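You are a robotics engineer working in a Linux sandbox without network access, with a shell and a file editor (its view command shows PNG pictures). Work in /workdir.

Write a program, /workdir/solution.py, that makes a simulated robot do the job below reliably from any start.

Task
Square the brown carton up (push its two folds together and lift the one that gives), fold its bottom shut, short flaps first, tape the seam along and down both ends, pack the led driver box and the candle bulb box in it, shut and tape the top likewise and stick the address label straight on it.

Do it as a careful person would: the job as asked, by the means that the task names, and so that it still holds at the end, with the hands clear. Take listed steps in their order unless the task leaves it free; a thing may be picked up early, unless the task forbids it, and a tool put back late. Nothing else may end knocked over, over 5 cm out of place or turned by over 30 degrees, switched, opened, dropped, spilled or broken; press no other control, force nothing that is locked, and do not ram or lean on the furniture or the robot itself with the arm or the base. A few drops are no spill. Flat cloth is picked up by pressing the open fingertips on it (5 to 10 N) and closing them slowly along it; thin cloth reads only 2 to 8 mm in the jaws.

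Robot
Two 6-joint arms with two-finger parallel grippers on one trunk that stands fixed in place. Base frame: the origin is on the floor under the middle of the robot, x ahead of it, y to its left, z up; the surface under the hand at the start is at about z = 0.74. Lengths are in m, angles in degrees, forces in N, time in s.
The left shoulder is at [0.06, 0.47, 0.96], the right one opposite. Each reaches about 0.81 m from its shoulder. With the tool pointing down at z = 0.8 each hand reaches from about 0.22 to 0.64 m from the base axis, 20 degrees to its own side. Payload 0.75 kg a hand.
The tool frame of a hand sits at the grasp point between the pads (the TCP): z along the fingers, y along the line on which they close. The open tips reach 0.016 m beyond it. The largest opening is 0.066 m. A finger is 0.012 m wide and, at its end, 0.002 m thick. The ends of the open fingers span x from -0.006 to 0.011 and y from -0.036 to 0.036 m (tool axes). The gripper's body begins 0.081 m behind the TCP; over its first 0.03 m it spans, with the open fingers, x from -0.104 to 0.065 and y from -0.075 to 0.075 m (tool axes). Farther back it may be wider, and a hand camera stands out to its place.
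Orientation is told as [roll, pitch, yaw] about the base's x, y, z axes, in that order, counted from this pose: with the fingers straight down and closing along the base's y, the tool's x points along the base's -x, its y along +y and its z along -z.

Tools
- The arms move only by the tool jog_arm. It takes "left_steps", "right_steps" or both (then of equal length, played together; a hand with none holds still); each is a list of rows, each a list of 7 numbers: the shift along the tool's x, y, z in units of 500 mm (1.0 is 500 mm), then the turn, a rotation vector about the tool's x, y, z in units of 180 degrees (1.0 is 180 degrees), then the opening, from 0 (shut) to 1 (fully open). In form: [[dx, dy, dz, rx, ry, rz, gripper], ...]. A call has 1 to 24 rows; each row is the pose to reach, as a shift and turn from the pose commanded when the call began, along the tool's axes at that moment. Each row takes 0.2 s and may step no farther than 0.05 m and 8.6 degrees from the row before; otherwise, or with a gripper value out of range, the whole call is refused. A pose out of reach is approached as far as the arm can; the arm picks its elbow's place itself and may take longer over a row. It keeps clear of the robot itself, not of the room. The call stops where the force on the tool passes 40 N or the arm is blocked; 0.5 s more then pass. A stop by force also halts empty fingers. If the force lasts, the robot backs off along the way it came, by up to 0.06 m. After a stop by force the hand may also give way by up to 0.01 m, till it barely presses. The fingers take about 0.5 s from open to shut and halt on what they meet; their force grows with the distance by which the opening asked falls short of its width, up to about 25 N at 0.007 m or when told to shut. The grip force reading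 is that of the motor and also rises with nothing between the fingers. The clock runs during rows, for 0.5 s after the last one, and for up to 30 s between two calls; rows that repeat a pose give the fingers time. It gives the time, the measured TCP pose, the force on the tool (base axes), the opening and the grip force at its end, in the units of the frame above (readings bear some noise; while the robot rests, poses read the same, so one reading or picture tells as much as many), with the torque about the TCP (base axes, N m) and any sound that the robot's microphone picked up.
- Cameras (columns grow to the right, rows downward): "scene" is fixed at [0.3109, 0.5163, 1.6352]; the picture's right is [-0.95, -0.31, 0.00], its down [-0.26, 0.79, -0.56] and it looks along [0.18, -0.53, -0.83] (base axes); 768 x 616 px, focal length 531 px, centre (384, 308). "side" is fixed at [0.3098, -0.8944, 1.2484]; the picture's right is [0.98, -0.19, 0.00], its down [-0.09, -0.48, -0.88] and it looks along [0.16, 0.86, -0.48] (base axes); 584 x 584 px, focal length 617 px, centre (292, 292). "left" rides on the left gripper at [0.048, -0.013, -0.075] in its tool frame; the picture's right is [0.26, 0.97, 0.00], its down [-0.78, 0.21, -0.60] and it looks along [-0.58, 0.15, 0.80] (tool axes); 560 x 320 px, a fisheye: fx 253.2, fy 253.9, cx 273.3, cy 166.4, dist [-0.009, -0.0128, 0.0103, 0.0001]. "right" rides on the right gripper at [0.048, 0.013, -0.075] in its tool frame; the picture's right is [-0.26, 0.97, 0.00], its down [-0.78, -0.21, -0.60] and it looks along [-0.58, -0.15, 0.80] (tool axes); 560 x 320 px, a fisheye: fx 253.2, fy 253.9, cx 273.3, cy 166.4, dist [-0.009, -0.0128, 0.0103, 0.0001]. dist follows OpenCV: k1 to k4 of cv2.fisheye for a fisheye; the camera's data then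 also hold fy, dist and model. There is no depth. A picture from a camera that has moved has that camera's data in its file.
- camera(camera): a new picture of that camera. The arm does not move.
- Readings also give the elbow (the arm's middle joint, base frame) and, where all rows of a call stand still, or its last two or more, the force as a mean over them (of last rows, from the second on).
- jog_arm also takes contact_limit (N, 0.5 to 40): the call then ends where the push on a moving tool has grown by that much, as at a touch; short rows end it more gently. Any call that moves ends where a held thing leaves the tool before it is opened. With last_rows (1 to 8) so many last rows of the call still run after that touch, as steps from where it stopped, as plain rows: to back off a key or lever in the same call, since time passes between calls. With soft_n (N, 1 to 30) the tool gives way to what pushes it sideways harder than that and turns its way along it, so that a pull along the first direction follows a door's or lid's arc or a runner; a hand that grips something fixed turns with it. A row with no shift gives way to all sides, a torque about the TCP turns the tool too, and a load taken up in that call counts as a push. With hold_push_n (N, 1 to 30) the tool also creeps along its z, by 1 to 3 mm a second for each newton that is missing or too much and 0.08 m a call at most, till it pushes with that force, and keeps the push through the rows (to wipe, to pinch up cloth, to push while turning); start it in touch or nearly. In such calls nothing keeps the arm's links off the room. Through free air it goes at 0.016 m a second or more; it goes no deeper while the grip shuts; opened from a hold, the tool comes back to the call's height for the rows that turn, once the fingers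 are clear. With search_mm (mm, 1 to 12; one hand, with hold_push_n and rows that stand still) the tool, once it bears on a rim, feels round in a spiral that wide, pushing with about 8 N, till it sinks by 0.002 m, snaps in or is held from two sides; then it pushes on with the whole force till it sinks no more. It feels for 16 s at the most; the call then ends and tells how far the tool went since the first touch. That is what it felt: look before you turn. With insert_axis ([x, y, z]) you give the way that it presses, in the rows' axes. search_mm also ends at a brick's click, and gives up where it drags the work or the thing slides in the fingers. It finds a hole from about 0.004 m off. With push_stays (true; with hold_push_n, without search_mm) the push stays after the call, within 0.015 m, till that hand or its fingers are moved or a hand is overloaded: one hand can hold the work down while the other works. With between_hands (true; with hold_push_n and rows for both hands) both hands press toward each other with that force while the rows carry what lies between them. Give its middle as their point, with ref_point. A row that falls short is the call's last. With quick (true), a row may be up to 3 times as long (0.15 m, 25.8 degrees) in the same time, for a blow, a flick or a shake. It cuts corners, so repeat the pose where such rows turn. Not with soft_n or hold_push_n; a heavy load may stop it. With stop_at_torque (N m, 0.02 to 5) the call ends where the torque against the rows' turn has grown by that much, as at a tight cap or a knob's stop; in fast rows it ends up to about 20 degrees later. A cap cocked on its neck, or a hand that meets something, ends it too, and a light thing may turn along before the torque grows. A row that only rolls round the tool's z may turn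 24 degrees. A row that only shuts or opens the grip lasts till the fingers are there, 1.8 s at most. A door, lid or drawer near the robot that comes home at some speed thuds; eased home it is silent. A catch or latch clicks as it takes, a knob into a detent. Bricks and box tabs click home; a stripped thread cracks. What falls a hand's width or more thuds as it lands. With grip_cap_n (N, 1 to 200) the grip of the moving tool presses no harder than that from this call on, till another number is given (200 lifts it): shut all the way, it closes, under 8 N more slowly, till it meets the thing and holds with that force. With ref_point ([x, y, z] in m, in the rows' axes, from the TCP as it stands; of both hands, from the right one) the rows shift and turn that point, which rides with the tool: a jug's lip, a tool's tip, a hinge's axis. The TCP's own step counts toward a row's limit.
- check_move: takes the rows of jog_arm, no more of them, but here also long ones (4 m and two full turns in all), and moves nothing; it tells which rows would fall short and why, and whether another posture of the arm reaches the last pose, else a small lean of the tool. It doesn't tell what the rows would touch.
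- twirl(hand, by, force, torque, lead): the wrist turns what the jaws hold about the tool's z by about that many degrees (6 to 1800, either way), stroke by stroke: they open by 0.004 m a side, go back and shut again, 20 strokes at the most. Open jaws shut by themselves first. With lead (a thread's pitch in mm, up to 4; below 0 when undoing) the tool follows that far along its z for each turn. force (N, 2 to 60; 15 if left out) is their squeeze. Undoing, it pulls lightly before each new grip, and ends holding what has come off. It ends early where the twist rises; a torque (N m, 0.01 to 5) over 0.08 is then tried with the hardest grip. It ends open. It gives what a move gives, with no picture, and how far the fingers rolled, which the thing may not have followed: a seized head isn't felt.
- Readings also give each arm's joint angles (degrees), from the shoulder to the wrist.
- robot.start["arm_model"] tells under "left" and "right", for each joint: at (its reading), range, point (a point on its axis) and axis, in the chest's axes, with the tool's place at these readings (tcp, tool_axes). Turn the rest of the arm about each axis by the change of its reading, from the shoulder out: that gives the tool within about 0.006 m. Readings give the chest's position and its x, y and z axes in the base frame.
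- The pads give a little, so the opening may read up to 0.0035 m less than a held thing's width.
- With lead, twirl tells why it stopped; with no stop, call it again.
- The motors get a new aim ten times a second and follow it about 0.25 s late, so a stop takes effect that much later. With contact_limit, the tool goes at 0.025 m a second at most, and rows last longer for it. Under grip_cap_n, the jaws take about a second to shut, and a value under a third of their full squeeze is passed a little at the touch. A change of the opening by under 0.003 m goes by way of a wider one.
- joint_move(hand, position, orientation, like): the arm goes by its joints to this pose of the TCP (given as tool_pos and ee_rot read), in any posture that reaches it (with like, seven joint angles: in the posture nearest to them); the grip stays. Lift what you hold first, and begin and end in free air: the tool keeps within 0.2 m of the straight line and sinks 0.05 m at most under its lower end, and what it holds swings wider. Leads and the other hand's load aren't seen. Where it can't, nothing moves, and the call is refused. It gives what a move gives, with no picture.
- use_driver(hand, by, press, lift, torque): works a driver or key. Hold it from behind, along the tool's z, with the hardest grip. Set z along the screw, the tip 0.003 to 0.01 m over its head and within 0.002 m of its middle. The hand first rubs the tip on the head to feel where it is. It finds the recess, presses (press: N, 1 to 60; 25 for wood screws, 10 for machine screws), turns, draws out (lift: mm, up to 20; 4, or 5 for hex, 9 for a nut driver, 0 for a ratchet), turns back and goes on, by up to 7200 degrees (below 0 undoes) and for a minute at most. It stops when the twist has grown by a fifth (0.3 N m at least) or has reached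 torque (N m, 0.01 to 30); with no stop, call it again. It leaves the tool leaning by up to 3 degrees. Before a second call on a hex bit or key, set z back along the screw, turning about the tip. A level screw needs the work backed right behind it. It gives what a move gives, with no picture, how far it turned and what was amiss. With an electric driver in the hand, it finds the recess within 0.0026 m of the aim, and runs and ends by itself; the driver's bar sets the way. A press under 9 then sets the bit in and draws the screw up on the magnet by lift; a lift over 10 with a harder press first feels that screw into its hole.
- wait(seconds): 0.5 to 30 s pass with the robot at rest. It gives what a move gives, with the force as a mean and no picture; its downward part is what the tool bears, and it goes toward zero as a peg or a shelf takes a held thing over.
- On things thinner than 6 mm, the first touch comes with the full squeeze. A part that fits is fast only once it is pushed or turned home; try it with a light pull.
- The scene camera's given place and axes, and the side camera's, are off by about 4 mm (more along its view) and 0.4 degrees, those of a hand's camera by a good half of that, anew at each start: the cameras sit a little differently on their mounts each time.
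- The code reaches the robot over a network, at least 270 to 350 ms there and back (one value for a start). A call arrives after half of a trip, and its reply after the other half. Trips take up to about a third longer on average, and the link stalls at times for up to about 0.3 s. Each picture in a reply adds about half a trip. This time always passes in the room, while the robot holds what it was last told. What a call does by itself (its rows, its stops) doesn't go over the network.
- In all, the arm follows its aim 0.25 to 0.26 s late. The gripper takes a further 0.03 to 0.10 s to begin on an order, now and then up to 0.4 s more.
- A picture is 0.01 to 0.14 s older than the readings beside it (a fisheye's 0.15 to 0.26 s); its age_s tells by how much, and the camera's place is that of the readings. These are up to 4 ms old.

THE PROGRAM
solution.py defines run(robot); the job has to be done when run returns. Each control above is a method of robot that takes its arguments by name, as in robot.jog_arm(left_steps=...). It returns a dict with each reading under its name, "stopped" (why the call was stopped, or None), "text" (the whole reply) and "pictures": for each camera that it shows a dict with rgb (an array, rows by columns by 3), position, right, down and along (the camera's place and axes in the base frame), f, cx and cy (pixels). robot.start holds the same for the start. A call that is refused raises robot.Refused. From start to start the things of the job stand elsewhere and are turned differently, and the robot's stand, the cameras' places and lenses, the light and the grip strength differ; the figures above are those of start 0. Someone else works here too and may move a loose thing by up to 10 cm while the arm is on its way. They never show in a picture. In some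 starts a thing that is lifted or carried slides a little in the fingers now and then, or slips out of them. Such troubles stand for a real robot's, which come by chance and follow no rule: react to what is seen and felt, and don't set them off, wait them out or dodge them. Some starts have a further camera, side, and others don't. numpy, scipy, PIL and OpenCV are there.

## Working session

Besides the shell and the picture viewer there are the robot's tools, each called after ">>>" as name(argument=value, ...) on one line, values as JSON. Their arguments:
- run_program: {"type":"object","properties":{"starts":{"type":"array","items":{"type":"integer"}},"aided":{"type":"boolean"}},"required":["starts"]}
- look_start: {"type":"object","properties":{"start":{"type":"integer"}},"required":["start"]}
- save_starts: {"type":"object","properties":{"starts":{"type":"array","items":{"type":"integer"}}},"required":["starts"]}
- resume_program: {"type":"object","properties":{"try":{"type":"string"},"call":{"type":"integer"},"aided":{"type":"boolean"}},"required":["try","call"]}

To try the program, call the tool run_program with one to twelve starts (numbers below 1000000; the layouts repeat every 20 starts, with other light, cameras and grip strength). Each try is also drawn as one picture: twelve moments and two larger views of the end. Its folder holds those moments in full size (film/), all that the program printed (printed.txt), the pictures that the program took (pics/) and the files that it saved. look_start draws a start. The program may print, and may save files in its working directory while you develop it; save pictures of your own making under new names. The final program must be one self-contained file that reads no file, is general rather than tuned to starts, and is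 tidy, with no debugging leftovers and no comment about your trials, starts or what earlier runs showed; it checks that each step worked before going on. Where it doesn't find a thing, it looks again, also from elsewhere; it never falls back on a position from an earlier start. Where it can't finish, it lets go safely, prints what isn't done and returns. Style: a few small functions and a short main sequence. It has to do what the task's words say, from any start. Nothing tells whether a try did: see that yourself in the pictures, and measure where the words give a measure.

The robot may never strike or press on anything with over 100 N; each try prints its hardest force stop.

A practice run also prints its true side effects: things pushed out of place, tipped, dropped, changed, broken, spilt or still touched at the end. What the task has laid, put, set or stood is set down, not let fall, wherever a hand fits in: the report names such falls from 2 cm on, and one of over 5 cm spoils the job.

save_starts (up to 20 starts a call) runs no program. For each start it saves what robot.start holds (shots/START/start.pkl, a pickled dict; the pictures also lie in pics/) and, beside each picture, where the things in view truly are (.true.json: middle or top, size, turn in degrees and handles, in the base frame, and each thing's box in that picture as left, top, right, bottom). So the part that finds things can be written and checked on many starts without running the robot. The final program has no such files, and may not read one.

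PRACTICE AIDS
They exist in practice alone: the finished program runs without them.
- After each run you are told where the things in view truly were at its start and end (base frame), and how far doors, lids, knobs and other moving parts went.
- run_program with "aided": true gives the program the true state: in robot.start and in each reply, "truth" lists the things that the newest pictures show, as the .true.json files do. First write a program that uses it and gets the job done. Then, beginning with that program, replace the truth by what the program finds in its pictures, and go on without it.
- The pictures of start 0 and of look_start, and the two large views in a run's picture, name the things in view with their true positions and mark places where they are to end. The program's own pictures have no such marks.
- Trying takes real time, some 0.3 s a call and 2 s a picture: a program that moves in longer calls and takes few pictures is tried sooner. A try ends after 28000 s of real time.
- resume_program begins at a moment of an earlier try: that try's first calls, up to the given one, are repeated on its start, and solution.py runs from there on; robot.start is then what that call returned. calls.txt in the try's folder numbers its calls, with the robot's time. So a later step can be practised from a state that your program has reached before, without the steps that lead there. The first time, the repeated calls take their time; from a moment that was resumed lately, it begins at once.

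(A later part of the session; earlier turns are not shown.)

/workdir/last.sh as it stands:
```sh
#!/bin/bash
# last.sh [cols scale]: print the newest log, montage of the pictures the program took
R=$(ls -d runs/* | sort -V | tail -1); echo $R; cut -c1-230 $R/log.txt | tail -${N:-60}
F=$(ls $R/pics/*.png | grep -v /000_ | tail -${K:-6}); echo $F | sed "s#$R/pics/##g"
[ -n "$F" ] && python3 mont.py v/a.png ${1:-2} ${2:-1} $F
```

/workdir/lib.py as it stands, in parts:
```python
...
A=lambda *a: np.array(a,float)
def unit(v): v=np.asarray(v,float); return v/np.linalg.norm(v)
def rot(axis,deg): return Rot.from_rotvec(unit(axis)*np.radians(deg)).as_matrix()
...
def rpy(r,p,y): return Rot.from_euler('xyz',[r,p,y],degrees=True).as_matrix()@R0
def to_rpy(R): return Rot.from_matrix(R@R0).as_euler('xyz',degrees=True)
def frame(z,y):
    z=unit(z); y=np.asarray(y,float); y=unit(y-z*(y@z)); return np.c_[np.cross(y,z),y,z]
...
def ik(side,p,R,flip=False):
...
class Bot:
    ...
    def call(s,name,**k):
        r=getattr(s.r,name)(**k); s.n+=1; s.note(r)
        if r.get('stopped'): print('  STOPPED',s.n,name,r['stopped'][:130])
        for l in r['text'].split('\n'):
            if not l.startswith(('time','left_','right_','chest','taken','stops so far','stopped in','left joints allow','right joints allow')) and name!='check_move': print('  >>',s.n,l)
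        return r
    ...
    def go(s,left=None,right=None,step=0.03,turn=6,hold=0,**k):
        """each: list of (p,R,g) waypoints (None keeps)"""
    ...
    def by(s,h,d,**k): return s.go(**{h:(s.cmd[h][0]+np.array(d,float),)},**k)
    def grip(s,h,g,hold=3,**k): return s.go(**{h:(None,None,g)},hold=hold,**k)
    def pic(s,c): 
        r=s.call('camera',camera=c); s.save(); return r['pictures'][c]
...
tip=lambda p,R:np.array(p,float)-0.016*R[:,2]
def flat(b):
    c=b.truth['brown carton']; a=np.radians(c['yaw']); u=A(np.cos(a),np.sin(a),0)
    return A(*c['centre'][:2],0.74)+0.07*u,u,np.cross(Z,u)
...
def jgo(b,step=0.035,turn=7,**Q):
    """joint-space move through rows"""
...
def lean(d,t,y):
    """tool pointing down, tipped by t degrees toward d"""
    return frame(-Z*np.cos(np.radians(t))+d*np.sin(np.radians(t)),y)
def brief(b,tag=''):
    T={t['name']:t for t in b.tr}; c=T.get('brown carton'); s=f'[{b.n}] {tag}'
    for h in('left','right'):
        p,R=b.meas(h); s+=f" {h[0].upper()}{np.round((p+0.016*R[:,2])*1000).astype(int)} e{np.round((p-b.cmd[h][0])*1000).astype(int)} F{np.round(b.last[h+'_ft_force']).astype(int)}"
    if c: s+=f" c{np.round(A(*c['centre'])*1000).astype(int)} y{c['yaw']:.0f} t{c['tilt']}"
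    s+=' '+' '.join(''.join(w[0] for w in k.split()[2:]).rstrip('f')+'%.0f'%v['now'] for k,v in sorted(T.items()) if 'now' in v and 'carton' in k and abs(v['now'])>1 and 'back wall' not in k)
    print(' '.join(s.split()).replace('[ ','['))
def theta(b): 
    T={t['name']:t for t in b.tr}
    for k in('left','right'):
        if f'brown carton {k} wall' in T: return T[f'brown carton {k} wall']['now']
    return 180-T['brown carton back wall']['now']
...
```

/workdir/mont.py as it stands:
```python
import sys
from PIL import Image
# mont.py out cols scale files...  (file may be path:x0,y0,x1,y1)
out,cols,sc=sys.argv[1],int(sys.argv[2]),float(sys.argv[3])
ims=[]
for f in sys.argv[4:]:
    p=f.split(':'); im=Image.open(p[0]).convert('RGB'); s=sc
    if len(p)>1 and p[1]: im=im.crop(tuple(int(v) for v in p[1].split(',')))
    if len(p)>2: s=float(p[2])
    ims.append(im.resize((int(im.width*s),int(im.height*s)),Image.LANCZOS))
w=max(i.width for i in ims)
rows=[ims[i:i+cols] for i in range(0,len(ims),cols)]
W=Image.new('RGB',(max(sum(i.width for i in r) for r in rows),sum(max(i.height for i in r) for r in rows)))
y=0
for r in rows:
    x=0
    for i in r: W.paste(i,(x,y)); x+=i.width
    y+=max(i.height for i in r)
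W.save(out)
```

```bash
cd /workdir && cat > exp.py <<'E'
def main(robot):
    b=Bot(robot,'/workdir/runs/027_start10/state_57.pkl')
    o,u,v=flat(b); th=np.radians(theta(b)); Fo=o+0.03*u+0.0037*Z+0.14*(u*np.cos(th)+Z*np.sin(th))-0.02*v
    b.go(left=[(b.cmd['left'][0]-0.03*u,),(b.cmd['left'][0]-0.09*u+0.15*Z,)])
    R=lean(-u,74,Z)
    if R[0,0]>0: R=R@rot(Z,180)
    print(to_rpy(R),R[:,0],ik('right',Fo,R))
    b.by('right',0.1*Z); jgo(b,right=ik('right',Fo-0.06*R[:,2]+0.1*Z,R)); b.go(right=(Fo-0.04*R[:,2],)); b.go(right=(Fo+0.015*R[:,2],),step=0.015); brief(b,'in')
    b.grip('right',0.3); b.grip('right',0.0,hold=4); brief(b,'pinched'); print(b.last['right_grip_width'])
    P=b.cmd['right'][0]; R1=lean(-u,90,Z); R1=R1 if R1[0,0]<0 else R1@rot(Z,180)
    P1=A(0.42,-0.06,0.74+0.19)
    b.go(right=(P1,R1),step=0.02,turn=4); brief(b,'lifted')
    R2=rot(u,-90)@R1
    print('bottom ->',rot(u,-90)@-v,R2[:,0])
    b.go(right=(P1,R2),turn=6); brief(b,'rolled'); b.pic('side')
    b.go(right=(P1-0.05*Z,),step=0.01); brief(b,'down')
    for g in (0.15,0.3,0.5,0.75,1): b.grip('right',g,hold=2); brief(b,f'g{g}')
    b.by('right',0.08*u); brief(b); b.pic('side')
E
python3 dry.py v
```

```text
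[74.  0.  1.] [-0.9998 -0.0175 -0.    ] [ 26.6361  43.0922 105.1919 103.5513  63.0564 -57.8818]
[62] in L[436 311 908] e[6 1 15] F[1 0 0] R[425 -62 829] e[6 4 9] F[6 3 -4] c[436 116 742] y-89 t0 lw37 rw37
[64] pinched L[436 311 908] e[6 1 15] F[1 0 0] R[425 -62 829] e[6 4 9] F[6 3 -4] c[436 116 742] y-89 t0 lw37 rw37
0.0659
[65] lifted L[436 311 908] e[6 1 15] F[1 0 0] R[422 -41 955] e[3 3 25] F[6 3 -4] c[436 116 742] y-89 t0 lw37 rw37
bottom -> [-0.  0.  1.] [-0. -0.  1.]
[66] rolled L[436 311 908] e[6 1 15] F[1 0 0] R[422 -41 955] e[3 3 25] F[6 3 -4] c[436 116 742] y-89 t0 lw37 rw37
[68] down L[436 311 908] e[6 1 15] F[1 0 0] R[423 -40 891] e[3 4 11] F[6 3 -4] c[436 116 742] y-89 t0 lw37 rw37
[69] g0.15 L[436 311 908] e[6 1 15] F[1 0 0] R[423 -40 891] e[3 4 11] F[6 3 -4] c[436 116 742] y-89 t0 lw37 rw37
[70] g0.3 L[436 311 908] e[6 1 15] F[1 0 0] R[423 -40 891] e[3 4 11] F[6 3 -4] c[436 116 742] y-89 t0 lw37 rw37
[71] g0.5 L[436 311 908] e[6 1 15] F[1 0 0] R[423 -40 891] e[3 4 11] F[6 3 -4] c[436 116 742] y-89 t0 lw37 rw37
[72] g0.75 L[436 311 908] e[6 1 15] F[1 0 0] R[423 -40 891] e[3 4 11] F[6 3 -4] c[436 116 742] y-89 t0 lw37 rw37
[73] g1 L[436 311 908] e[6 1 15] F[1 0 0] R[423 -40 891] e[3 4 11] F[6 3 -4] c[436 116 742] y-89 t0 lw37 rw37
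[74] L[436 311 908] e[6 1 15] F[1 0 0] R[423 -124 896] e[2 0 16] F[6 3 -4] c[436 116 742] y-89 t0 lw37 rw37
 ok
```

>>> resume_program(try="027_start10", call=57, aided=true)

```text
start 10: the program ran to its end; ended at 140 s after 18 calls; force stops 0; side effects: none; picture: runs/030_start10/film.png
truly, at the start (base frame, m): brown carton middle [0.378, 0.083, 0.742], turned 9.0 degrees; led driver box middle [0.314, -0.302, 0.76], turned 55.0 degrees; brown carton inside top [0.385, 0.039, 0.813], turned 9.0 degrees; candle bulb box middle [0.453, -0.313, 0.76], turned 69.0 degrees; address label middle [0.622, -0.304, 0.815], turned -84.0 degrees; brown carton left bottom flap middle [0.362, -0.003, 0.748], turned to 0.0 degrees (shut 90.0, open 0.0); brown carton left wall middle [0.348, 0.078, 0.748], turned to 2.0 degrees (shut 90.0, open 0.0); brown carton front bottom flap middle [0.392, -0.002, 0.742], turned to 0.0 degrees (shut 90.0, open 0.0); brown carton left top flap middle [0.335, 0.16, 0.748], turned to 0.0 degrees (shut 90.0, open 0.0); brown carton front top flap middle [0.364, 0.168, 0.742], turned to 0.0 degrees (shut 90.0, open 0.0); label feeder middle [0.648, -0.301, 0.777], turned -84.0 degrees; brown carton back wall middle [0.516, 0.106, 0.751], turned to 178.0 degrees (shut 90.0, open 0.0); brown carton back bottom flap middle [0.53, 0.021, 0.751], turned to 0.0 degrees (shut 90.0, open 0.0); brown carton back top flap middle [0.502, 0.191, 0.751], turned to 0.0 degrees (shut 90.0, open 0.0); brown carton right bottom flap middle [0.559, 0.03, 0.744], turned to -0.0 degrees (shut 90.0, open 0.0); brown carton right top flap middle [0.532, 0.192, 0.744], turned to -0.0 degrees (shut 90.0, open 0.0)
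truly, at the end (base frame, m): brown carton middle [0.426, 0.165, 0.861], turned -101.0 degrees; led driver box middle [0.314, -0.302, 0.76], turned 55.0 degrees; brown carton inside top [0.497, 0.151, 0.906], turned -101.0 degrees; candle bulb box middle [0.454, -0.314, 0.76], turned 68.0 degrees; address label middle [0.622, -0.304, 0.815], turned -84.0 degrees; brown carton left bottom flap middle [0.462, 0.194, 0.944], turned to -0.0 degrees (shut 90.0, open 0.0); brown carton left wall middle [0.462, 0.194, 0.861], turned to 21.6 degrees (shut 90.0, open 0.0); brown carton right wall middle [0.421, -0.003, 0.861], turned to 21.6 degrees (shut 90.0, open 0.0); brown carton right bottom flap middle [0.421, -0.003, 0.944], turned to -0.0 degrees (shut 90.0, open 0.0); brown carton front bottom flap middle [0.427, 0.165, 0.948], turned to 0.4 degrees (shut 90.0, open 0.0); brown carton back wall middle [0.456, 0.027, 0.861], turned to 158.4 degrees (shut 90.0, open 0.0); brown carton right top flap middle [0.421, -0.003, 0.779], turned to -0.0 degrees (shut 90.0, open 0.0); brown carton back bottom flap middle [0.456, 0.027, 0.948], turned to 0.2 degrees (shut 90.0, open 0.0); brown carton left top flap middle [0.462, 0.194, 0.779], turned to 0.0 degrees (shut 90.0, open 0.0); brown carton back top flap middle [0.456, 0.027, 0.775], turned to 0.4 degrees (shut 90.0, open 0.0); brown carton front top flap middle [0.427, 0.165, 0.775], turned to 0.5 degrees (shut 90.0, open 0.0)
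truly, parts that move: brown carton left bottom flap turns from 90 (shut) to 0 (open) degrees: 0 at the start, 0 to 0 on the way, -0 at the end; brown carton left wall turns from 90 (shut) to 0 (open) degrees: 2 at the start, 2 to 37.1 on the way, 21.6 at the end; brown carton front bottom flap turns from 90 (shut) to 0 (open) degrees: 0 at the start, 0 to 0.7 on the way, 0.4 at the end; brown carton left top flap turns from 90 (shut) to 0 (open) degrees: 0 at the start, 0 to 0 on the way, 0 at the end; brown carton front top flap turns from 90 (shut) to 0 (open) degrees: 0 at the start, 0 to 0.5 on the way, 0.5 at the end; brown carton back wall turns from 90 (shut) to 0 (open) degrees: 178 at the start, 142.9 to 178 on the way, 158.4 at the end; brown carton back bottom flap turns from 90 (shut) to 0 (open) degrees: 0 at the start, 0 to 0.2 on the way, 0.2 at the end; brown carton back top flap turns from 90 (shut) to 0 (open) degrees: 0 at the start, 0 to 0.5 on the way, 0.4 at the end
```

```bash
cd /workdir && ./last.sh 2 1
```

```text
runs/030_start10
[74.  0.  1.] [-0.9998 -0.0175 -0.    ] [ 26.6361  43.0922 105.1919 103.5513  63.0564 -57.8818]
[62] in L[431 311 897] e[2 1 4] F[1 -1 -3] R[420 -65 822] e[0 1 3] F[-5 -3 3] c[436 116 742] y-89 t0 lw37 rw37
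[64] pinched L[432 311 898] e[3 2 5] F[2 0 -3] R[421 -65 821] e[2 2 1] F[-3 -1 2] c[436 136 766] y-89 t14 lw2 rw2
0.0082
[65] lifted L[432 312 899] e[3 2 6] F[2 0 -4] R[420 -43 929] e[0 1 -1] F[1 0 -5] c[432 165 915] y-88 t2 lw2 rw2
bottom -> [-0.  0.  1.] [-0. -0.  1.]
[66] rolled L[432 312 899] e[3 2 6] F[2 1 -1] R[421 -42 935] e[1 2 5] F[5 2 -6] c[425 159 877] y-93 t88 lw2 rw2
[68] down L[432 311 899] e[3 2 6] F[2 -1 -3] R[420 -43 884] e[0 1 4] F[-5 -3 4] c[414 165 862] y-90 t89 lw2 rw2
[69] g0.15 L[432 311 900] e[3 2 7] F[2 0 -2] R[422 -42 884] e[2 2 4] F[-3 -2 4] c[417 165 862] y-92 t89 lw4 rw4
[70] g0.3 L[432 312 900] e[3 2 7] F[2 0 -1] R[422 -42 884] e[2 2 4] F[-2 -2 2] c[410 166 860] y-98 t82 lw19 rw19
[71] g0.5 L[432 312 900] e[3 2 7] F[2 0 -2] R[421 -42 884] e[2 2 4] F[-1 -2 2] c[416 166 861] y-99 t84 lw21 rw21
[72] g0.75 L[432 312 900] e[3 2 7] F[3 0 -2] R[422 -42 884] e[2 2 4] F[-1 -1 2] c[426 165 861] y-101 t90 lw22 rw22
[73] g1 L[432 312 900] e[3 2 7] F[2 -1 -2] R[421 -42 884] e[2 2 4] F[-2 -1 2] c[426 165 861] y-101 t90 lw22 rw22
[74] L[432 312 900] e[3 2 7] F[2 0 -1] R[422 -125 882] e[1 -1 2] F[6 3 -7] c[426 165 861] y-101 t90 lw22 rw22
093_side.png 103_side.png
```

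View /workdir/v/a.png

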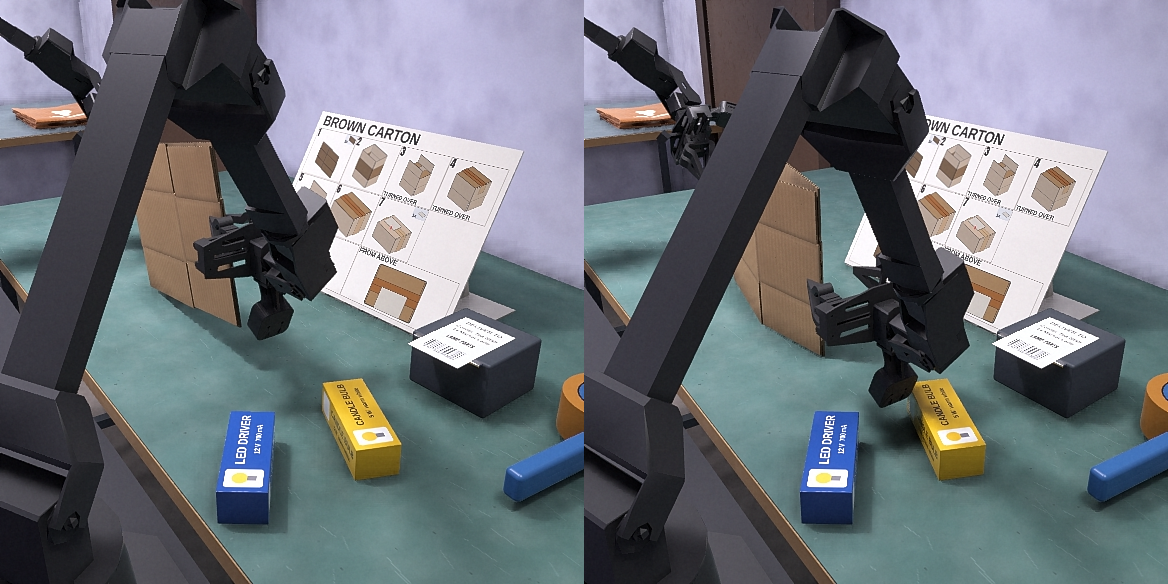

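```bash
cd /workdir && cat >> lib.py <<'E'
def corners(b):
    """wall corners (front-left, front-right, back-right, back-left) at mid height, for a standing carton"""
    c=b.truth['brown carton']; a=np.radians(c['yaw']); u=A(np.cos(a),np.sin(a),0); C=A(*c['centre'])
    T={t['name']:t for t in b.tr}; th=np.radians(theta(b)); n=np.cross(Z,u)
    k=[T[x] for x in('brown carton back wall','brown carton left wall','brown carton right wall') if x in T][0]
    if (A(*k['centre'])-C)@n<0: n=-n
    C=C+0.002*n; e=0.14*(u*np.cos(th)+n*np.sin(th))
    return np.array([C-0.1*u,C+0.1*u,C+0.1*u+e,C-0.1*u+e])
E
cat > exp.py <<'E'
def main(robot):
    b=Bot(robot,'/workdir/runs/030_start10/state_75.pkl')
    K=corners(b); print(K); L,Rr=K[0]+0.02*Z,K[2]+0.02*Z; m=(L+Rr)/2; d=unit(Rr-L); n=np.cross(Z,d)
    def ori(s):
        R=lean(-s*d,75,n); return R if R[2,0]>0 else R@rot(Z,180)
    RL,RR=ori(-1),ori(1)
    pose=lambda D,g:dict(left=(tip(m-d*D/2,RL),RL,g),right=(tip(m+d*D/2,RR),RR,g))
    b.go(left=(b.cmd['left'][0]+A(0,0.06,0.03),None,0.6)); jgo(b,left=ik('left',*pose(0.40,0)['left'][:2]))
    b.go(**pose(0.39,0.6)); brief(b,'ready')
    for D in (0.25,0.21,0.19): b.go(**pose(D,0.5),step=0.015); brief(b,f'D{D}')
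    b.pic('side')
    for D0 in (0.19,0.16,0.13,0.10):
        b.go(**pose(D0,0.5),step=0.01); brief(b,f'D{D0}')
        b.go(**pose(0.24,0.8),step=0.01); brief(b,'back')
        b.go(**pose(0.27,1),step=0.01); brief(b,'back'); b.call('wait',seconds=10); brief(b,'waited')
    b.pic('side')
E
python3 dry.py
```

```text
 ok
```

>>> resume_program(try="030_start10", call=75, aided=true)

```text
start 10: the program ran to its end; ended at 216 s after 24 calls; force stops 0; side effects: none; picture: runs/031_start10/film.png
truly, at the start (base frame, m): brown carton middle [0.378, 0.083, 0.742], turned 9.0 degrees; led driver box middle [0.314, -0.302, 0.76], turned 55.0 degrees; brown carton inside top [0.385, 0.039, 0.813], turned 9.0 degrees; candle bulb box middle [0.453, -0.313, 0.76], turned 69.0 degrees; address label middle [0.622, -0.304, 0.815], turned -84.0 degrees; brown carton left bottom flap middle [0.362, -0.003, 0.748], turned to 0.0 degrees (shut 90.0, open 0.0); brown carton left wall middle [0.348, 0.078, 0.748], turned to 2.0 degrees (shut 90.0, open 0.0); brown carton front bottom flap middle [0.392, -0.002, 0.742], turned to 0.0 degrees (shut 90.0, open 0.0); brown carton left top flap middle [0.335, 0.16, 0.748], turned to 0.0 degrees (shut 90.0, open 0.0); brown carton front top flap middle [0.364, 0.168, 0.742], turned to 0.0 degrees (shut 90.0, open 0.0); label feeder middle [0.648, -0.301, 0.777], turned -84.0 degrees; brown carton back wall middle [0.516, 0.106, 0.751], turned to 178.0 degrees (shut 90.0, open 0.0); brown carton back bottom flap middle [0.53, 0.021, 0.751], turned to 0.0 degrees (shut 90.0, open 0.0); brown carton back top flap middle [0.502, 0.191, 0.751], turned to 0.0 degrees (shut 90.0, open 0.0); brown carton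 right bottom flap middle [0.559, 0.03, 0.744], turned to -0.0 degrees (shut 90.0, open 0.0); brown carton right top flap middle [0.532, 0.192, 0.744], turned to -0.0 degrees (shut 90.0, open 0.0)
truly, at the end (base frame, m): brown carton middle [0.447, 0.168, 0.861], turned -100.0 degrees; led driver box middle [0.314, -0.302, 0.76], turned 55.0 degrees; candle bulb box middle [0.454, -0.314, 0.76], turned 68.0 degrees; address label middle [0.622, -0.304, 0.815], turned -84.0 degrees; brown carton right wall middle [0.443, 0.0, 0.861], turned to 21.7 degrees (shut 90.0, open 0.0); brown carton left wall middle [0.483, 0.198, 0.861], turned to 21.7 degrees (shut 90.0, open 0.0); brown carton right bottom flap middle [0.442, 0.0, 0.944], turned to -1.3 degrees (shut 90.0, open 0.0); brown carton left bottom flap middle [0.483, 0.198, 0.944], turned to 0.1 degrees (shut 90.0, open 0.0); brown carton back wall middle [0.479, 0.03, 0.861], turned to 158.3 degrees (shut 90.0, open 0.0); brown carton front bottom flap middle [0.448, 0.168, 0.948], turned to 0.4 degrees (shut 90.0, open 0.0); brown carton back bottom flap middle [0.479, 0.03, 0.948], turned to -1.4 degrees (shut 90.0, open 0.0); brown carton right top flap middle [0.442, 0.0, 0.779], turned to -1.0 degrees (shut 90.0, open 0.0); brown carton left top flap middle [0.483, 0.198, 0.779], turned to -0.3 degrees (shut 90.0, open 0.0); brown carton front top flap middle [0.448, 0.168, 0.775], turned to 1.5 degrees (shut 90.0, open 0.0); brown carton back top flap middle [0.478, 0.03, 0.775], turned to 1.3 degrees (shut 90.0, open 0.0); carton leaflet middle [0.76, 0.011, 0.873], turned -84.0 degrees
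truly, parts that move: brown carton left bottom flap turns from 90 (shut) to 0 (open) degrees: 0 at the start, 0 to 0.3 on the way, 0.1 at the end; brown carton left wall turns from 90 (shut) to 0 (open) degrees: 2 at the start, 2 to 37.1 on the way, 21.7 at the end; brown carton front bottom flap turns from 90 (shut) to 0 (open) degrees: 0 at the start, 0 to 0.7 on the way, 0.4 at the end; brown carton left top flap turns from 90 (shut) to 0 (open) degrees: 0 at the start, -0.3 to 0 on the way, -0.3 at the end; brown carton front top flap turns from 90 (shut) to 0 (open) degrees: 0 at the start, -7.1 to 1.6 on the way, 1.5 at the end; brown carton back wall turns from 90 (shut) to 0 (open) degrees: 178 at the start, 142.9 to 178 on the way, 158.3 at the end; brown carton back bottom flap turns from 90 (shut) to 0 (open) degrees: 0 at the start, -1.4 to 5 on the way, -1.4 at the end; brown carton back top flap turns from 90 (shut) to 0 (open) degrees: 0 at the start, 0 to 1.9 on the way, 1.3 at the end
```

```bash
cd /workdir && ./last.sh 2 1
```

```text
runs/031_start10
[[ 0.447   0.2628  0.861 ]
 [ 0.4089  0.0665  0.861 ]
 [ 0.4346 -0.0712  0.861 ]
 [ 0.4728  0.1252  0.861 ]]
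[78] ready L[451 291 883] e[3 0 2] F[0 0 2] R[434 -99 885] e[1 1 4] F[-2 0 -5] c[426 165 861] y-101 t90 lw22 rw22
[79] D0.25 L[445 220 883] e[0 0 2] F[-3 1 -1] R[436 -29 884] e[0 1 3] F[-6 -5 3] c[426 165 861] y-101 t90 lw22 rw22
[80] D0.21 L[446 201 882] e[1 0 1] F[-6 1 3] R[437 -8 883] e[0 1 2] F[-5 -4 3] c[427 165 862] y-101 t90 lw22 rw22
[81] D0.19 L[448 194 881] e[3 3 0] F[-7 2 4] R[442 -1 883] e[4 -2 2] F[-5 -4 3] c[431 166 861] y-99 t90 lw20 rw20
[83] D0.19 L[448 194 881] e[3 3 0] F[-6 2 3] R[441 0 883] e[4 0 2] F[-5 -5 4] c[431 167 861] y-99 t90 lw19 rw19
[84] back L[445 216 881] e[0 1 0] F[7 -1 -6] R[436 -24 881] e[0 0 0] F[7 6 -5] c[432 166 861] y-100 t90 lw22 rw22
[85] back L[446 232 881] e[0 1 0] F[6 -1 -5] R[436 -40 882] e[0 -1 1] F[7 5 -5] c[432 166 861] y-100 t90 lw22 rw22
[86] waited L[445 232 883] e[-1 1 2] F[4 1 -4] R[434 -40 883] e[-2 -1 2] F[4 2 -4] c[432 166 861] y-100 t90 lw22 rw22
[87] D0.16 L[451 185 883] e[7 10 2] F[-6 7 4] R[444 11 882] e[6 -5 1] F[-8 -10 4] c[437 170 861] y-99 t89 bb2 ft-1 lw17 rw17
[88] back L[445 217 881] e[0 1 0] F[7 0 -5] R[436 -25 880] e[0 -1 -1] F[6 5 -6] c[438 167 861] y-101 t90 bb1 lw21 rw21
[89] back L[445 231 881] e[-1 1 0] F[6 -1 -6] R[436 -40 880] e[1 -1 -1] F[6 5 -5] c[438 167 861] y-101 t90 bb1 lw21 rw21
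[90] waited L[444 231 883] e[-2 1 2] F[5 -1 -5] R[435 -41 882] e[0 -1 1] F[4 3 -4] c[438 167 861] y-101 t90 bb1 lw21 rw21
[91] D0.13 L[463 187 882] e[19 26 1] F[-7 16 5] R[468 8 884] e[29 -23 3] F[-7 -19 5] c[449 171 862] y-95 t91 bb5 bt2 ft-3 lw16 rb-4 rw16
[92] back L[445 217 881] e[-1 1 0] F[7 -2 -6] R[435 -24 881] e[-1 0 0] F[6 6 -6] c[437 170 861] y-100 t90 bb1 bt1 lw21 rb-1 rw21
[93] back L[446 231 881] e[0 0 0] F[7 -2 -6] R[435 -40 881] e[-1 -1 0] F[7 5 -6] c[437 170 861] y-100 t90 bb1 bt1 lw21 rb-1 rw21
[94] waited L[444 231 882] e[-2 1 1] F[5 -1 -4] R[434 -40 883] e[-1 -1 2] F[4 2 -4] c[437 170 861] y-100 t90 bb1 bt1 lw21 rb-1 rw21
[95] D0.1 L[473 186 882] e[28 40 1] F[-7 20 6] R[487 7 883] e[47 -39 2] F[-7 -23 5] c[460 169 861] y-91 t89 bb1 bt1 ft-7 lw17 rb-6 rw17
[96] back L[445 217 882] e[0 1 1] F[8 -1 -6] R[437 -24 881] e[1 0 0] F[6 4 -5] c[441 169 861] y-100 t87 bb-1 bt1 ft2 lw21 rb-1 rw21
[97] back L[446 231 882] e[0 1 1] F[7 -1 -4] R[437 -40 880] e[1 -1 -1] F[7 5 -6] c[447 168 861] y-100 t90 bb-1 bt1 ft2 lw22 rb-1 rw22
[98] waited L[445 232 883] e[-1 1 2] F[4 0 -4] R[436 -40 882] e[0 -1 1] F[3 3 -4] c[447 168 861] y-100 t90 bb-1 bt1 ft2 lw22 rb-1 rw22
104_side.png 112_side.png 134_side.png
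```

```bash
cd /workdir && cat > exp.py <<'E'
def main(robot):
    b=Bot(robot,'/workdir/runs/027_start10/state_57.pkl')
    o,u,v=flat(b); H=o+0.03*u+0.0037*Z
    e=lambda th:u*np.cos(np.radians(th))+Z*np.sin(np.radians(th)); n=lambda th:e(th+90)
    g=0.45
    def hook(th,out=0.004,s=0.128,F=0*Z):
        R=lean(-u,np.interp(th,[37,75],[60,32]),-u); c=R[:,1] if R[2,1]>0 else -R[:,1]
        return (tip(H+s*e(th)-out*n(th),R)+c*0.033*g,R,g,F)
    p,R,*_=hook(37,0.03); print(ik('right',p,R))
    b.go(right=(p+0.03*u+0.05*Z,R,g)); b.go(right=hook(37,0.02)); brief(b,'ready')
    b.go(right=[hook(t,F=3*n(t)) for t in range(40,92,5)],step=0.012); brief(b,'up')
    b.go(right=hook(90,s=0.124,F=3*n(90)-8*Z),step=0.012); brief(b,'pressed')
    b.go(left=[(b.cmd['left'][0]-0.03*u,None,None,0*Z),(b.cmd['left'][0]-0.09*u+0.2*Z,)]); brief(b,'left off')
    R=rpy(0,0,0); top=lambda th:H+0.14*e(th)-0.13*u+0.0037*Z
    b.go(left=(tip(top(90)+0.04*Z,R),R,0)); b.go(left=[(tip(top(90),R),),(None,None,None,-10*Z)],step=0.01); brief(b,'left on'); b.pic('side')
    b.go(right=[(b.cmd['right'][0]+0.02*u+0.02*Z,None,None,0*Z),(b.cmd['right'][0]+0.1*u+0.05*Z,)]); brief(b,'right off')
    for a in (90,110,130,150):
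        b.go(left=[(tip(top(t),R),R,0,-np.interp(t,[90,130],[10,5])*Z) for t in range(a+5,a+21,5)],step=0.012); brief(b,f'{a+20}')
    for a in (170,150,130,110):
        b.go(left=[(tip(top(t),R),R,0,-np.interp(t,[90,130],[2,3])*Z) for t in range(a-5,a-21,-5)],step=0.012); brief(b,f'{a-20}')
    b.go(left=(tip(top(90)+0.03*Z,R),R,0,0*Z),step=0.01); brief(b,'off'); b.call('wait',seconds=20); brief(b); b.pic('side')
E
python3 dry.py
```

```text
 ok
```

>>> resume_program(try="027_start10", call=57, aided=true)

```text
start 10: the program ran to its end; ended at 168 s after 20 calls; force stops 0; side effects: none; picture: runs/032_start10/film.png
truly, at the start (base frame, m): brown carton middle [0.378, 0.083, 0.742], turned 9.0 degrees; led driver box middle [0.314, -0.302, 0.76], turned 55.0 degrees; brown carton inside top [0.385, 0.039, 0.813], turned 9.0 degrees; candle bulb box middle [0.453, -0.313, 0.76], turned 69.0 degrees; address label middle [0.622, -0.304, 0.815], turned -84.0 degrees; brown carton left bottom flap middle [0.362, -0.003, 0.748], turned to 0.0 degrees (shut 90.0, open 0.0); brown carton left wall middle [0.348, 0.078, 0.748], turned to 2.0 degrees (shut 90.0, open 0.0); brown carton front bottom flap middle [0.392, -0.002, 0.742], turned to 0.0 degrees (shut 90.0, open 0.0); brown carton left top flap middle [0.335, 0.16, 0.748], turned to 0.0 degrees (shut 90.0, open 0.0); brown carton front top flap middle [0.364, 0.168, 0.742], turned to 0.0 degrees (shut 90.0, open 0.0); label feeder middle [0.648, -0.301, 0.777], turned -84.0 degrees; brown carton back wall middle [0.516, 0.106, 0.751], turned to 178.0 degrees (shut 90.0, open 0.0); brown carton back bottom flap middle [0.53, 0.021, 0.751], turned to 0.0 degrees (shut 90.0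, open 0.0); brown carton back top flap middle [0.502, 0.191, 0.751], turned to 0.0 degrees (shut 90.0, open 0.0); brown carton right bottom flap middle [0.559, 0.03, 0.744], turned to -0.0 degrees (shut 90.0, open 0.0); brown carton right top flap middle [0.532, 0.192, 0.744], turned to -0.0 degrees (shut 90.0, open 0.0)
truly, at the end (base frame, m): brown carton middle [0.423, 0.044, 0.742], turned -100.0 degrees; led driver box middle [0.314, -0.302, 0.76], turned 55.0 degrees; brown carton inside top [0.379, 0.052, 0.813], turned -100.0 degrees; candle bulb box middle [0.453, -0.313, 0.76], turned 69.0 degrees; address label middle [0.622, -0.304, 0.815], turned -84.0 degrees; brown carton left wall middle [0.439, 0.137, 0.813], turned to 83.3 degrees (shut 90.0, open 0.0); brown carton back wall middle [0.42, 0.028, 0.885], turned to 96.7 degrees (shut 90.0, open 0.0); brown carton back top flap middle [0.505, 0.013, 0.884], turned to 0.4 degrees (shut 90.0, open 0.0); brown carton right wall middle [0.404, -0.064, 0.813], turned to 83.3 degrees (shut 90.0, open 0.0); brown carton right top flap middle [0.485, -0.078, 0.813], turned to -0.0 degrees (shut 90.0, open 0.0); brown carton left bottom flap middle [0.358, 0.151, 0.813], turned to 0.0 degrees (shut 90.0, open 0.0); brown carton left top flap middle [0.52, 0.122, 0.813], turned to 0.0 degrees (shut 90.0, open 0.0); brown carton back bottom flap middle [0.335, 0.043, 0.884], turned to 0.2 degrees (shut 90.0, open 0.0); brown carton right bottom flap middle [0.323, -0.05, 0.813], turned to -0.0 degrees (shut 90.0, open 0.0); brown carton front bottom flap middle [0.338, 0.059, 0.742], turned to 0.9 degrees (shut 90.0, open 0.0); brown carton front top flap middle [0.508, 0.029, 0.742], turned to 0.2 degrees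 (shut 90.0, open 0.0)
truly, parts that move: brown carton left bottom flap turns from 90 (shut) to 0 (open) degrees: 0 at the start, 0 to 0 on the way, 0 at the end; brown carton left wall turns from 90 (shut) to 0 (open) degrees: 2 at the start, 2 to 133.8 on the way, 83.3 at the end; brown carton front bottom flap turns from 90 (shut) to 0 (open) degrees: 0 at the start, 0 to 0.9 on the way, 0.9 at the end; brown carton left top flap turns from 90 (shut) to 0 (open) degrees: 0 at the start, 0 to 0 on the way, 0 at the end; brown carton front top flap turns from 90 (shut) to 0 (open) degrees: 0 at the start, 0 to 0.2 on the way, 0.2 at the end; brown carton back wall turns from 90 (shut) to 0 (open) degrees: 178 at the start, 46.2 to 178 on the way, 96.7 at the end; brown carton back bottom flap turns from 90 (shut) to 0 (open) degrees: 0 at the start, 0 to 0.2 on the way, 0.2 at the end; brown carton back top flap turns from 90 (shut) to 0 (open) degrees: 0 at the start, 0 to 0.5 on the way, 0.4 at the end
```

```bash
cd /workdir && ./last.sh 2 1
```

```text
runs/032_start10
[ 25.9535  39.9773 101.3279  87.9994  51.7819 -43.8259]
[59] ready L[436 219 746] e[6 -1 3] F[0 1 0] R[439 -88 818] e[-1 3 1] F[-5 -4 3] c[436 116 742] y-89 t0 lw37 rw37
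[60] up L[438 221 746] e[7 1 3] F[1 1 -1] R[434 28 883] e[-4 3 3] F[-7 -9 1] c[436 116 746] y-89 t1 lw92 rw92
[61] pressed L[438 221 746] e[7 1 3] F[0 1 -4] R[436 29 878] e[-2 4 3] F[-2 -4 15] c[436 116 743] y-89 t1 lw93 rw93
[62] left off L[429 310 944] e[0 0 2] F[-1 0 -4] R[436 29 878] e[-2 4 3] F[-3 -4 16] c[436 116 742] y-89 t0 lw93 rw93
[64] left on L[434 146 888] e[-1 0 1] F[-3 2 19] R[436 29 878] e[-2 4 2] F[-1 -3 14] c[436 116 742] y-89 t0 lw93 rw93
[66] right off L[434 145 889] e[-1 -1 1] F[-2 1 19] R[440 -78 925] e[1 -2 -1] F[8 6 -1] c[436 116 742] y-89 t0 lw92 rw92
[67] 110 L[433 198 876] e[-1 4 -3] F[5 -4 6] R[439 -78 924] e[0 -3 -1] F[8 6 -1] c[436 116 742] y-89 t0 lw115 rw115
[68] 130 L[433 239 850] e[-1 3 -5] F[9 -6 0] R[439 -78 925] e[0 -3 0] F[7 6 -1] c[436 116 744] y-89 t1 lw134 rw134
[69] 150 L[431 271 812] e[-2 4 -6] F[2 -1 3] R[438 -78 925] e[-1 -3 0] F[7 5 -2] c[438 109 819] y-88 t50 lw128 rw128
[70] 170 L[431 288 768] e[-1 4 -4] F[3 -1 4] R[438 -78 926] e[-1 -3 0] F[7 3 -2] c[428 90 822] y-95 t53 lw127 rw127
[71] 150 L[433 269 816] e[0 1 -2] F[0 1 -5] R[438 -78 926] e[-1 -3 1] F[5 4 -2] c[428 83 819] y-95 t51 lw109 rw109
[72] 130 L[433 237 854] e[-1 1 0] F[-2 0 -3] R[438 -78 926] e[-1 -3 1] F[5 3 0] c[426 57 788] y-95 t28 lw107 rw107
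[73] 110 L[434 196 878] e[-1 2 -1] F[-8 6 2] R[438 -78 927] e[-2 -3 1] F[5 3 -1] c[422 44 753] y-97 t7 lw107 rw107
[74] 90 L[432 144 889] e[-3 -2 2] F[-9 7 4] R[438 -78 927] e[-2 -3 2] F[4 3 -1] c[423 44 742] y-100 t0 lw91 rw91
[75] off L[435 145 919] e[0 -1 1] F[1 -1 -5] R[438 -78 927] e[-1 -3 2] F[4 1 -1] c[423 44 742] y-100 t0 lw83 rw83
[76] L[437 144 925] e[1 -2 8] F[4 -2 -2] R[437 -78 929] e[-2 -3 4] F[2 1 -1] c[423 44 742] y-100 t0 lw83 rw83
092_side.png 108_side.png
```

```bash
cd /workdir && cat >> lib.py <<'E'
def squeeze(c,u,roll,pitch,gap,F,g=0.75):
    """both hands on the end walls of a box with centre c; u points to the right hand; roll 0 has the cameras up"""
    out={}
    for h,s in(('left',-1),('right',1)):
        R=frame(-s*u,np.cross(-s*u,Z)); R=R@rot(Y,-pitch); R=rot(u,roll)@R
        out[h]=(tip(c+s*u*gap,R),R,g,-s*u*F)
    return out
def both(b,L,**k): return b.go(left=[p['left'] for p in L],right=[p['right'] for p in L],**k)
E
cat > exp.py <<'E'
def main(robot):
    b=Bot(robot,'/workdir/runs/032_start10/state_76.pkl')
    l,r=A(0.439,0.137,0.813),A(0.404,-0.064,0.813); c=(l+r)/2; u=unit(r-l)
    P=squeeze(c+0.1*Z,u,0,35,0.15,0); print(P['right'][1])
    b.by('left',0.05*Y+0.03*Z)
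    jgo(b,**{h:ik(h,*P[h][:2]) for h in P}); print(b.qd)
    both(b,[squeeze(c,u,0,35,0.13,0)]); both(b,[squeeze(c,u,0,35,0.105,0),squeeze(c,u,0,35,0.104,8)],step=0.01); brief(b,'held')
    c2=A(0.43,0.03,0.895); u2=-Y
    both(b,[squeeze(c2,u2,0,15,0.104,8)],step=0.02,turn=4); brief(b,'lifted')
    both(b,[squeeze(c2,u2,-a,15*(1-a/90),0.104,8) for a in range(15,91,15)],turn=5); brief(b,'rolled'); print(b.qd)
    c2[2]=0.861; both(b,[squeeze(c2,u2,-90,0,0.104,8)],step=0.01); brief(b,'down'); b.pic('side')
    both(b,[squeeze(c2,u2,-90,0,0.106,0),squeeze(c2,u2,-90,0,0.13,0),squeeze(c2+0.12*Z,u2,-45,20,0.16,0)],step=0.015); brief(b,'free'); b.pic('side')
E
python3 dry.py v | grep -v '^\[[0-9]*\] '
```

```text
Traceback (most recent call last):
  File "/workdir/dry.py", line 32, in <module>
    sys.stdout=so; L=open('log.txt').read().split('\n')
                     ~~~~^^^^^^^^^^^
FileNotFoundError: [Errno 2] No such file or directory: 'log.txt'
```

```bash
cd /workdir && ls runs/032_start10/state* | tail -3; tail -3 runs/032_start10/calls.txt | cut -c1-100; sed -i 's/state_76/state_77/' exp.py; python3 dry.py v | grep -v '^\[[0-9]*\] '
```

```text
runs/032_start10/state_74.pkl
runs/032_start10/state_75.pkl
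runs/032_start10/state_77.pkl
75 146.2 s jog_arm
76 167.1 s wait
77 167.5 s camera
[[ 0.0984  0.9852  0.1405]
 [ 0.5651 -0.1715  0.807 ]
 [ 0.8192  0.     -0.5736]]
{'left': array([14.9707, 25.6625, 98.3698, 61.9558, 67.5876, 63.2394]), 'right': array([ 31.1534,  14.4274, 117.1225,  83.3011,  38.4752,  65.1436])}
{'left': array([ 18.0112,  39.5226, 109.9876, 105.6516,  80.9739, 119.2468]), 'right': array([ 25.9798,  41.783 , 104.3238, 112.0231,  75.8607, 121.1283])}
 ok
```

>>> resume_program(try="032_start10", call=77, aided=true)

```text
start 10: the program ran to its end; ended at 191 s after 10 calls; force stops 0; side effects: none; picture: runs/033_start10/film.png
truly, at the start (base frame, m): brown carton middle [0.378, 0.083, 0.742], turned 9.0 degrees; led driver box middle [0.314, -0.302, 0.76], turned 55.0 degrees; brown carton inside top [0.385, 0.039, 0.813], turned 9.0 degrees; candle bulb box middle [0.453, -0.313, 0.76], turned 69.0 degrees; address label middle [0.622, -0.304, 0.815], turned -84.0 degrees; brown carton left bottom flap middle [0.362, -0.003, 0.748], turned to 0.0 degrees (shut 90.0, open 0.0); brown carton left wall middle [0.348, 0.078, 0.748], turned to 2.0 degrees (shut 90.0, open 0.0); brown carton front bottom flap middle [0.392, -0.002, 0.742], turned to 0.0 degrees (shut 90.0, open 0.0); brown carton left top flap middle [0.335, 0.16, 0.748], turned to 0.0 degrees (shut 90.0, open 0.0); brown carton front top flap middle [0.364, 0.168, 0.742], turned to 0.0 degrees (shut 90.0, open 0.0); label feeder middle [0.648, -0.301, 0.777], turned -84.0 degrees; brown carton back wall middle [0.516, 0.106, 0.751], turned to 178.0 degrees (shut 90.0, open 0.0); brown carton back bottom flap middle [0.53, 0.021, 0.751], turned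 to 0.0 degrees (shut 90.0, open 0.0); brown carton back top flap middle [0.502, 0.191, 0.751], turned to 0.0 degrees (shut 90.0, open 0.0); brown carton right bottom flap middle [0.559, 0.03, 0.744], turned to -0.0 degrees (shut 90.0, open 0.0); brown carton right top flap middle [0.532, 0.192, 0.744], turned to -0.0 degrees (shut 90.0, open 0.0)
truly, at the end (base frame, m): brown carton middle [0.362, 0.032, 0.861], turned -91.0 degrees; led driver box middle [0.314, -0.302, 0.76], turned 55.0 degrees; brown carton inside top [0.434, 0.031, 0.906], turned -91.0 degrees; candle bulb box middle [0.453, -0.313, 0.76], turned 69.0 degrees; address label middle [0.622, -0.304, 0.815], turned -84.0 degrees; brown carton left bottom flap middle [0.436, 0.132, 0.944], turned to 0.0 degrees (shut 90.0, open 0.0); brown carton right bottom flap middle [0.432, -0.072, 0.944], turned to -0.0 degrees (shut 90.0, open 0.0); brown carton left wall middle [0.436, 0.132, 0.861], turned to 89.1 degrees (shut 90.0, open 0.0); brown carton right wall middle [0.432, -0.072, 0.861], turned to 89.1 degrees (shut 90.0, open 0.0); brown carton back bottom flap middle [0.505, 0.028, 0.948], turned to 0.2 degrees (shut 90.0, open 0.0); brown carton front bottom flap middle [0.362, 0.032, 0.948], turned to 0.9 degrees (shut 90.0, open 0.0); brown carton left top flap middle [0.436, 0.132, 0.779], turned to 0.0 degrees (shut 90.0, open 0.0); brown carton right top flap middle [0.432, -0.072, 0.779], turned to -0.0 degrees (shut 90.0, open 0.0); brown carton back wall middle [0.506, 0.028, 0.861], turned to 90.9 degrees (shut 90.0, open 0.0); brown carton front top flap middle [0.362, 0.032, 0.775], turned to 0.4 degrees (shut 90.0, open 0.0); brown carton back top flap middle [0.505, 0.028,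 0.775], turned to 0.4 degrees (shut 90.0, open 0.0)
truly, parts that move: brown carton left bottom flap turns from 90 (shut) to 0 (open) degrees: 0 at the start, 0 to 0 on the way, 0 at the end; brown carton left wall turns from 90 (shut) to 0 (open) degrees: 2 at the start, 2 to 133.8 on the way, 89.1 at the end; brown carton front bottom flap turns from 90 (shut) to 0 (open) degrees: 0 at the start, 0 to 0.9 on the way, 0.9 at the end; brown carton left top flap turns from 90 (shut) to 0 (open) degrees: 0 at the start, 0 to 0 on the way, 0 at the end; brown carton front top flap turns from 90 (shut) to 0 (open) degrees: 0 at the start, 0 to 0.4 on the way, 0.4 at the end; brown carton back wall turns from 90 (shut) to 0 (open) degrees: 178 at the start, 46.2 to 178 on the way, 90.9 at the end; brown carton back bottom flap turns from 90 (shut) to 0 (open) degrees: 0 at the start, 0 to 0.2 on the way, 0.2 at the end; brown carton back top flap turns from 90 (shut) to 0 (open) degrees: 0 at the start, 0 to 0.5 on the way, 0.4 at the end
```

```bash
cd /workdir && ./last.sh 2 1
```

```text
runs/033_start10
[[ 0.0984  0.9852  0.1405]
 [ 0.5651 -0.1715  0.807 ]
 [ 0.8192  0.     -0.5736]]
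{'left': array([14.9707, 25.6625, 98.3698, 61.9558, 67.5876, 63.2394]), 'right': array([ 31.1534,  14.4274, 117.1225,  83.3011,  38.4752,  65.1436])}
[81] held L[449 146 815] e[9 7 2] F[-7 16 5] R[410 -70 815] e[7 -4 2] F[-7 -17 3] c[429 48 742] y-100 t0 lw83 rw83
[82] lifted L[434 138 895] e[4 4 0] F[9 8 -6] R[434 -77 898] e[4 -3 3] F[-7 -13 3] c[431 39 825] y-90 t1 lw83 rw83
[83] rolled L[432 135 895] e[2 1 0] F[6 6 -7] R[434 -75 897] e[4 -1 2] F[7 -5 -6] c[362 32 899] y-91 t90 lw90 rw90
{'left': array([ 18.0112,  39.5226, 109.9876, 105.6516,  80.9739, 119.2468]), 'right': array([ 25.9798,  41.783 , 104.3238, 112.0231,  75.8607, 121.1283])}
[84] down L[433 136 862] e[2 2 1] F[-6 11 3] R[435 -75 865] e[5 -1 4] F[-5 -11 5] c[363 31 867] y-91 t90 lw90 rw90
[86] free L[431 190 981] e[1 0 0] F[0 -1 -4] R[429 -130 982] e[-1 0 1] F[2 0 -4] c[362 32 861] y-91 t90 lw89 rw89
109_side.png 119_side.png 121_side.png
```

```bash
cd /workdir && cat >> lib.py <<'E'
def upright(b):
    """centre of the upper hinge plane, axis to the right end"""
    K=corners(b); c=K.mean(0)+0.0505*Z; u=unit(K[1]-K[0]); return c,(u if u[1]<0 else -u)
def shortpose(c,u,a,r=0.042,out=0.007,dz=0):
    P={}
    for h,s in(('left',-1),('right',1)):
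        e=lambda a:-s*u*np.sin(np.radians(a))+Z*np.cos(np.radians(a))
        R=frame(-s*u,np.cross(-s*u,Z))@rot(Y,-np.interp(a,[0,90,130],[50,60,78]))
        P[h]=(tip(c+s*u*0.1+r*e(a)-out*e(a+90)+dz*Z,R),R,0,0*Z)
    return P
E
cat > exp.py <<'E'
def main(robot):
    b=Bot(robot,'/workdir/runs/033_start10/state_87.pkl')
    c,u=upright(b); print(c,u)
    both(b,[shortpose(c,u,0,out=0.025)]); brief(b,'ready')
    a0=0
    for a in (45,90,120,145):
        both(b,[shortpose(c,u,x) for x in np.linspace(a0,a,6)],step=0.01,hold=1); brief(b,f'at{a}')
        a0=max(0,a-75)
        both(b,[shortpose(c,u,x,out=0.012) for x in np.linspace(a,a0,6)],step=0.01,hold=2); brief(b,f'back')
    b.call('wait',seconds=20); brief(b); b.pic('side')
E
python3 dry.py
```

```text
 ok
```

>>> resume_program(try="033_start10", call=87, aided=true)

```text
start 10: the program ran to its end; ended at 240 s after 11 calls; force stops 0; side effects: none; picture: runs/034_start10/film.png
truly, at the start (base frame, m): brown carton middle [0.378, 0.083, 0.742], turned 9.0 degrees; led driver box middle [0.314, -0.302, 0.76], turned 55.0 degrees; brown carton inside top [0.385, 0.039, 0.813], turned 9.0 degrees; candle bulb box middle [0.453, -0.313, 0.76], turned 69.0 degrees; address label middle [0.622, -0.304, 0.815], turned -84.0 degrees; brown carton left bottom flap middle [0.362, -0.003, 0.748], turned to 0.0 degrees (shut 90.0, open 0.0); brown carton left wall middle [0.348, 0.078, 0.748], turned to 2.0 degrees (shut 90.0, open 0.0); brown carton front bottom flap middle [0.392, -0.002, 0.742], turned to 0.0 degrees (shut 90.0, open 0.0); brown carton left top flap middle [0.335, 0.16, 0.748], turned to 0.0 degrees (shut 90.0, open 0.0); brown carton front top flap middle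 [0.364, 0.168, 0.742], turned to 0.0 degrees (shut 90.0, open 0.0); label feeder middle [0.648, -0.301, 0.777], turned -84.0 degrees; brown carton back wall middle [0.516, 0.106, 0.751], turned to 178.0 degrees (shut 90.0, open 0.0); brown carton back bottom flap middle [0.53, 0.021, 0.751], turned to 0.0 degrees (shut 90.0, open 0.0); brown carton back top flap middle [0.502, 0.191, 0.751], turned to 0.0 degrees (shut 90.0, open 0.0); brown carton right bottom flap middle [0.559, 0.03, 0.744], turned to -0.0 degrees (shut 90.0, open 0.0); brown carton right top flap middle [0.532, 0.192, 0.744], turned to -0.0 degrees (shut 90.0, open 0.0)
truly, at the end (base frame, m): brown carton middle [0.368, 0.035, 0.861], turned -92.0 degrees; led driver box middle [0.314, -0.302, 0.76], turned 55.0 degrees; brown carton inside top [0.44, 0.032, 0.906], turned -92.0 degrees; candle bulb box middle [0.453, -0.313, 0.76], turned 69.0 degrees; address label middle [0.622, -0.304, 0.815], turned -84.0 degrees; brown carton left bottom flap middle [0.441, 0.1, 0.927], turned to 58.8 degrees (shut 90.0, open 0.0); brown carton right bottom flap middle [0.439, -0.043, 0.928], turned to 57.2 degrees (shut 90.0, open 0.0); brown carton left wall middle [0.443, 0.13, 0.861], turned to 86.9 degrees (shut 90.0, open 0.0); brown carton front bottom flap middle [0.367, 0.035, 0.948], turned to -1.3 degrees (shut 90.0, open 0.0); brown carton right wall middle [0.436, -0.073, 0.861], turned to 86.9 degrees (shut 90.0, open 0.0); brown carton back bottom flap middle [0.512, 0.023, 0.948], turned to -1.5 degrees (shut 90.0, open 0.0); brown carton back wall middle [0.511, 0.023, 0.861], turned to 93.1 degrees (shut 90.0, open 0.0); brown carton left top flap middle [0.443, 0.13, 0.779], turned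 to 0.0 degrees (shut 90.0, open 0.0); brown carton right top flap middle [0.436, -0.073, 0.779], turned to -0.0 degrees (shut 90.0, open 0.0); brown carton front top flap middle [0.369, 0.035, 0.775], turned to 0.9 degrees (shut 90.0, open 0.0); brown carton back top flap middle [0.51, 0.023, 0.775], turned to 1.5 degrees (shut 90.0, open 0.0)
truly, parts that move: brown carton left bottom flap turns from 90 (shut) to 0 (open) degrees: 0 at the start, 0 to 106 on the way, 58.8 at the end; brown carton left wall turns from 90 (shut) to 0 (open) degrees: 2 at the start, 2 to 90.3 on the way, 86.9 at the end; brown carton front bottom flap turns from 90 (shut) to 0 (open) degrees: 0 at the start, -2.3 to 0.9 on the way, -1.3 at the end; brown carton left top flap turns from 90 (shut) to 0 (open) degrees: 0 at the start, 0 to 0 on the way, 0 at the end; brown carton front top flap turns from 90 (shut) to 0 (open) degrees: 0 at the start, 0 to 4 on the way, 0.9 at the end; brown carton back wall turns from 90 (shut) to 0 (open) degrees: 178 at the start, 89.7 to 178 on the way, 93.1 at the end; brown carton back bottom flap turns from 90 (shut) to 0 (open) degrees: 0 at the start, -2.1 to 0.2 on the way, -1.5 at the end; brown carton back top flap turns from 90 (shut) to 0 (open) degrees: 0 at the start, -0.6 to 3.6 on the way, 1.5 at the end
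```

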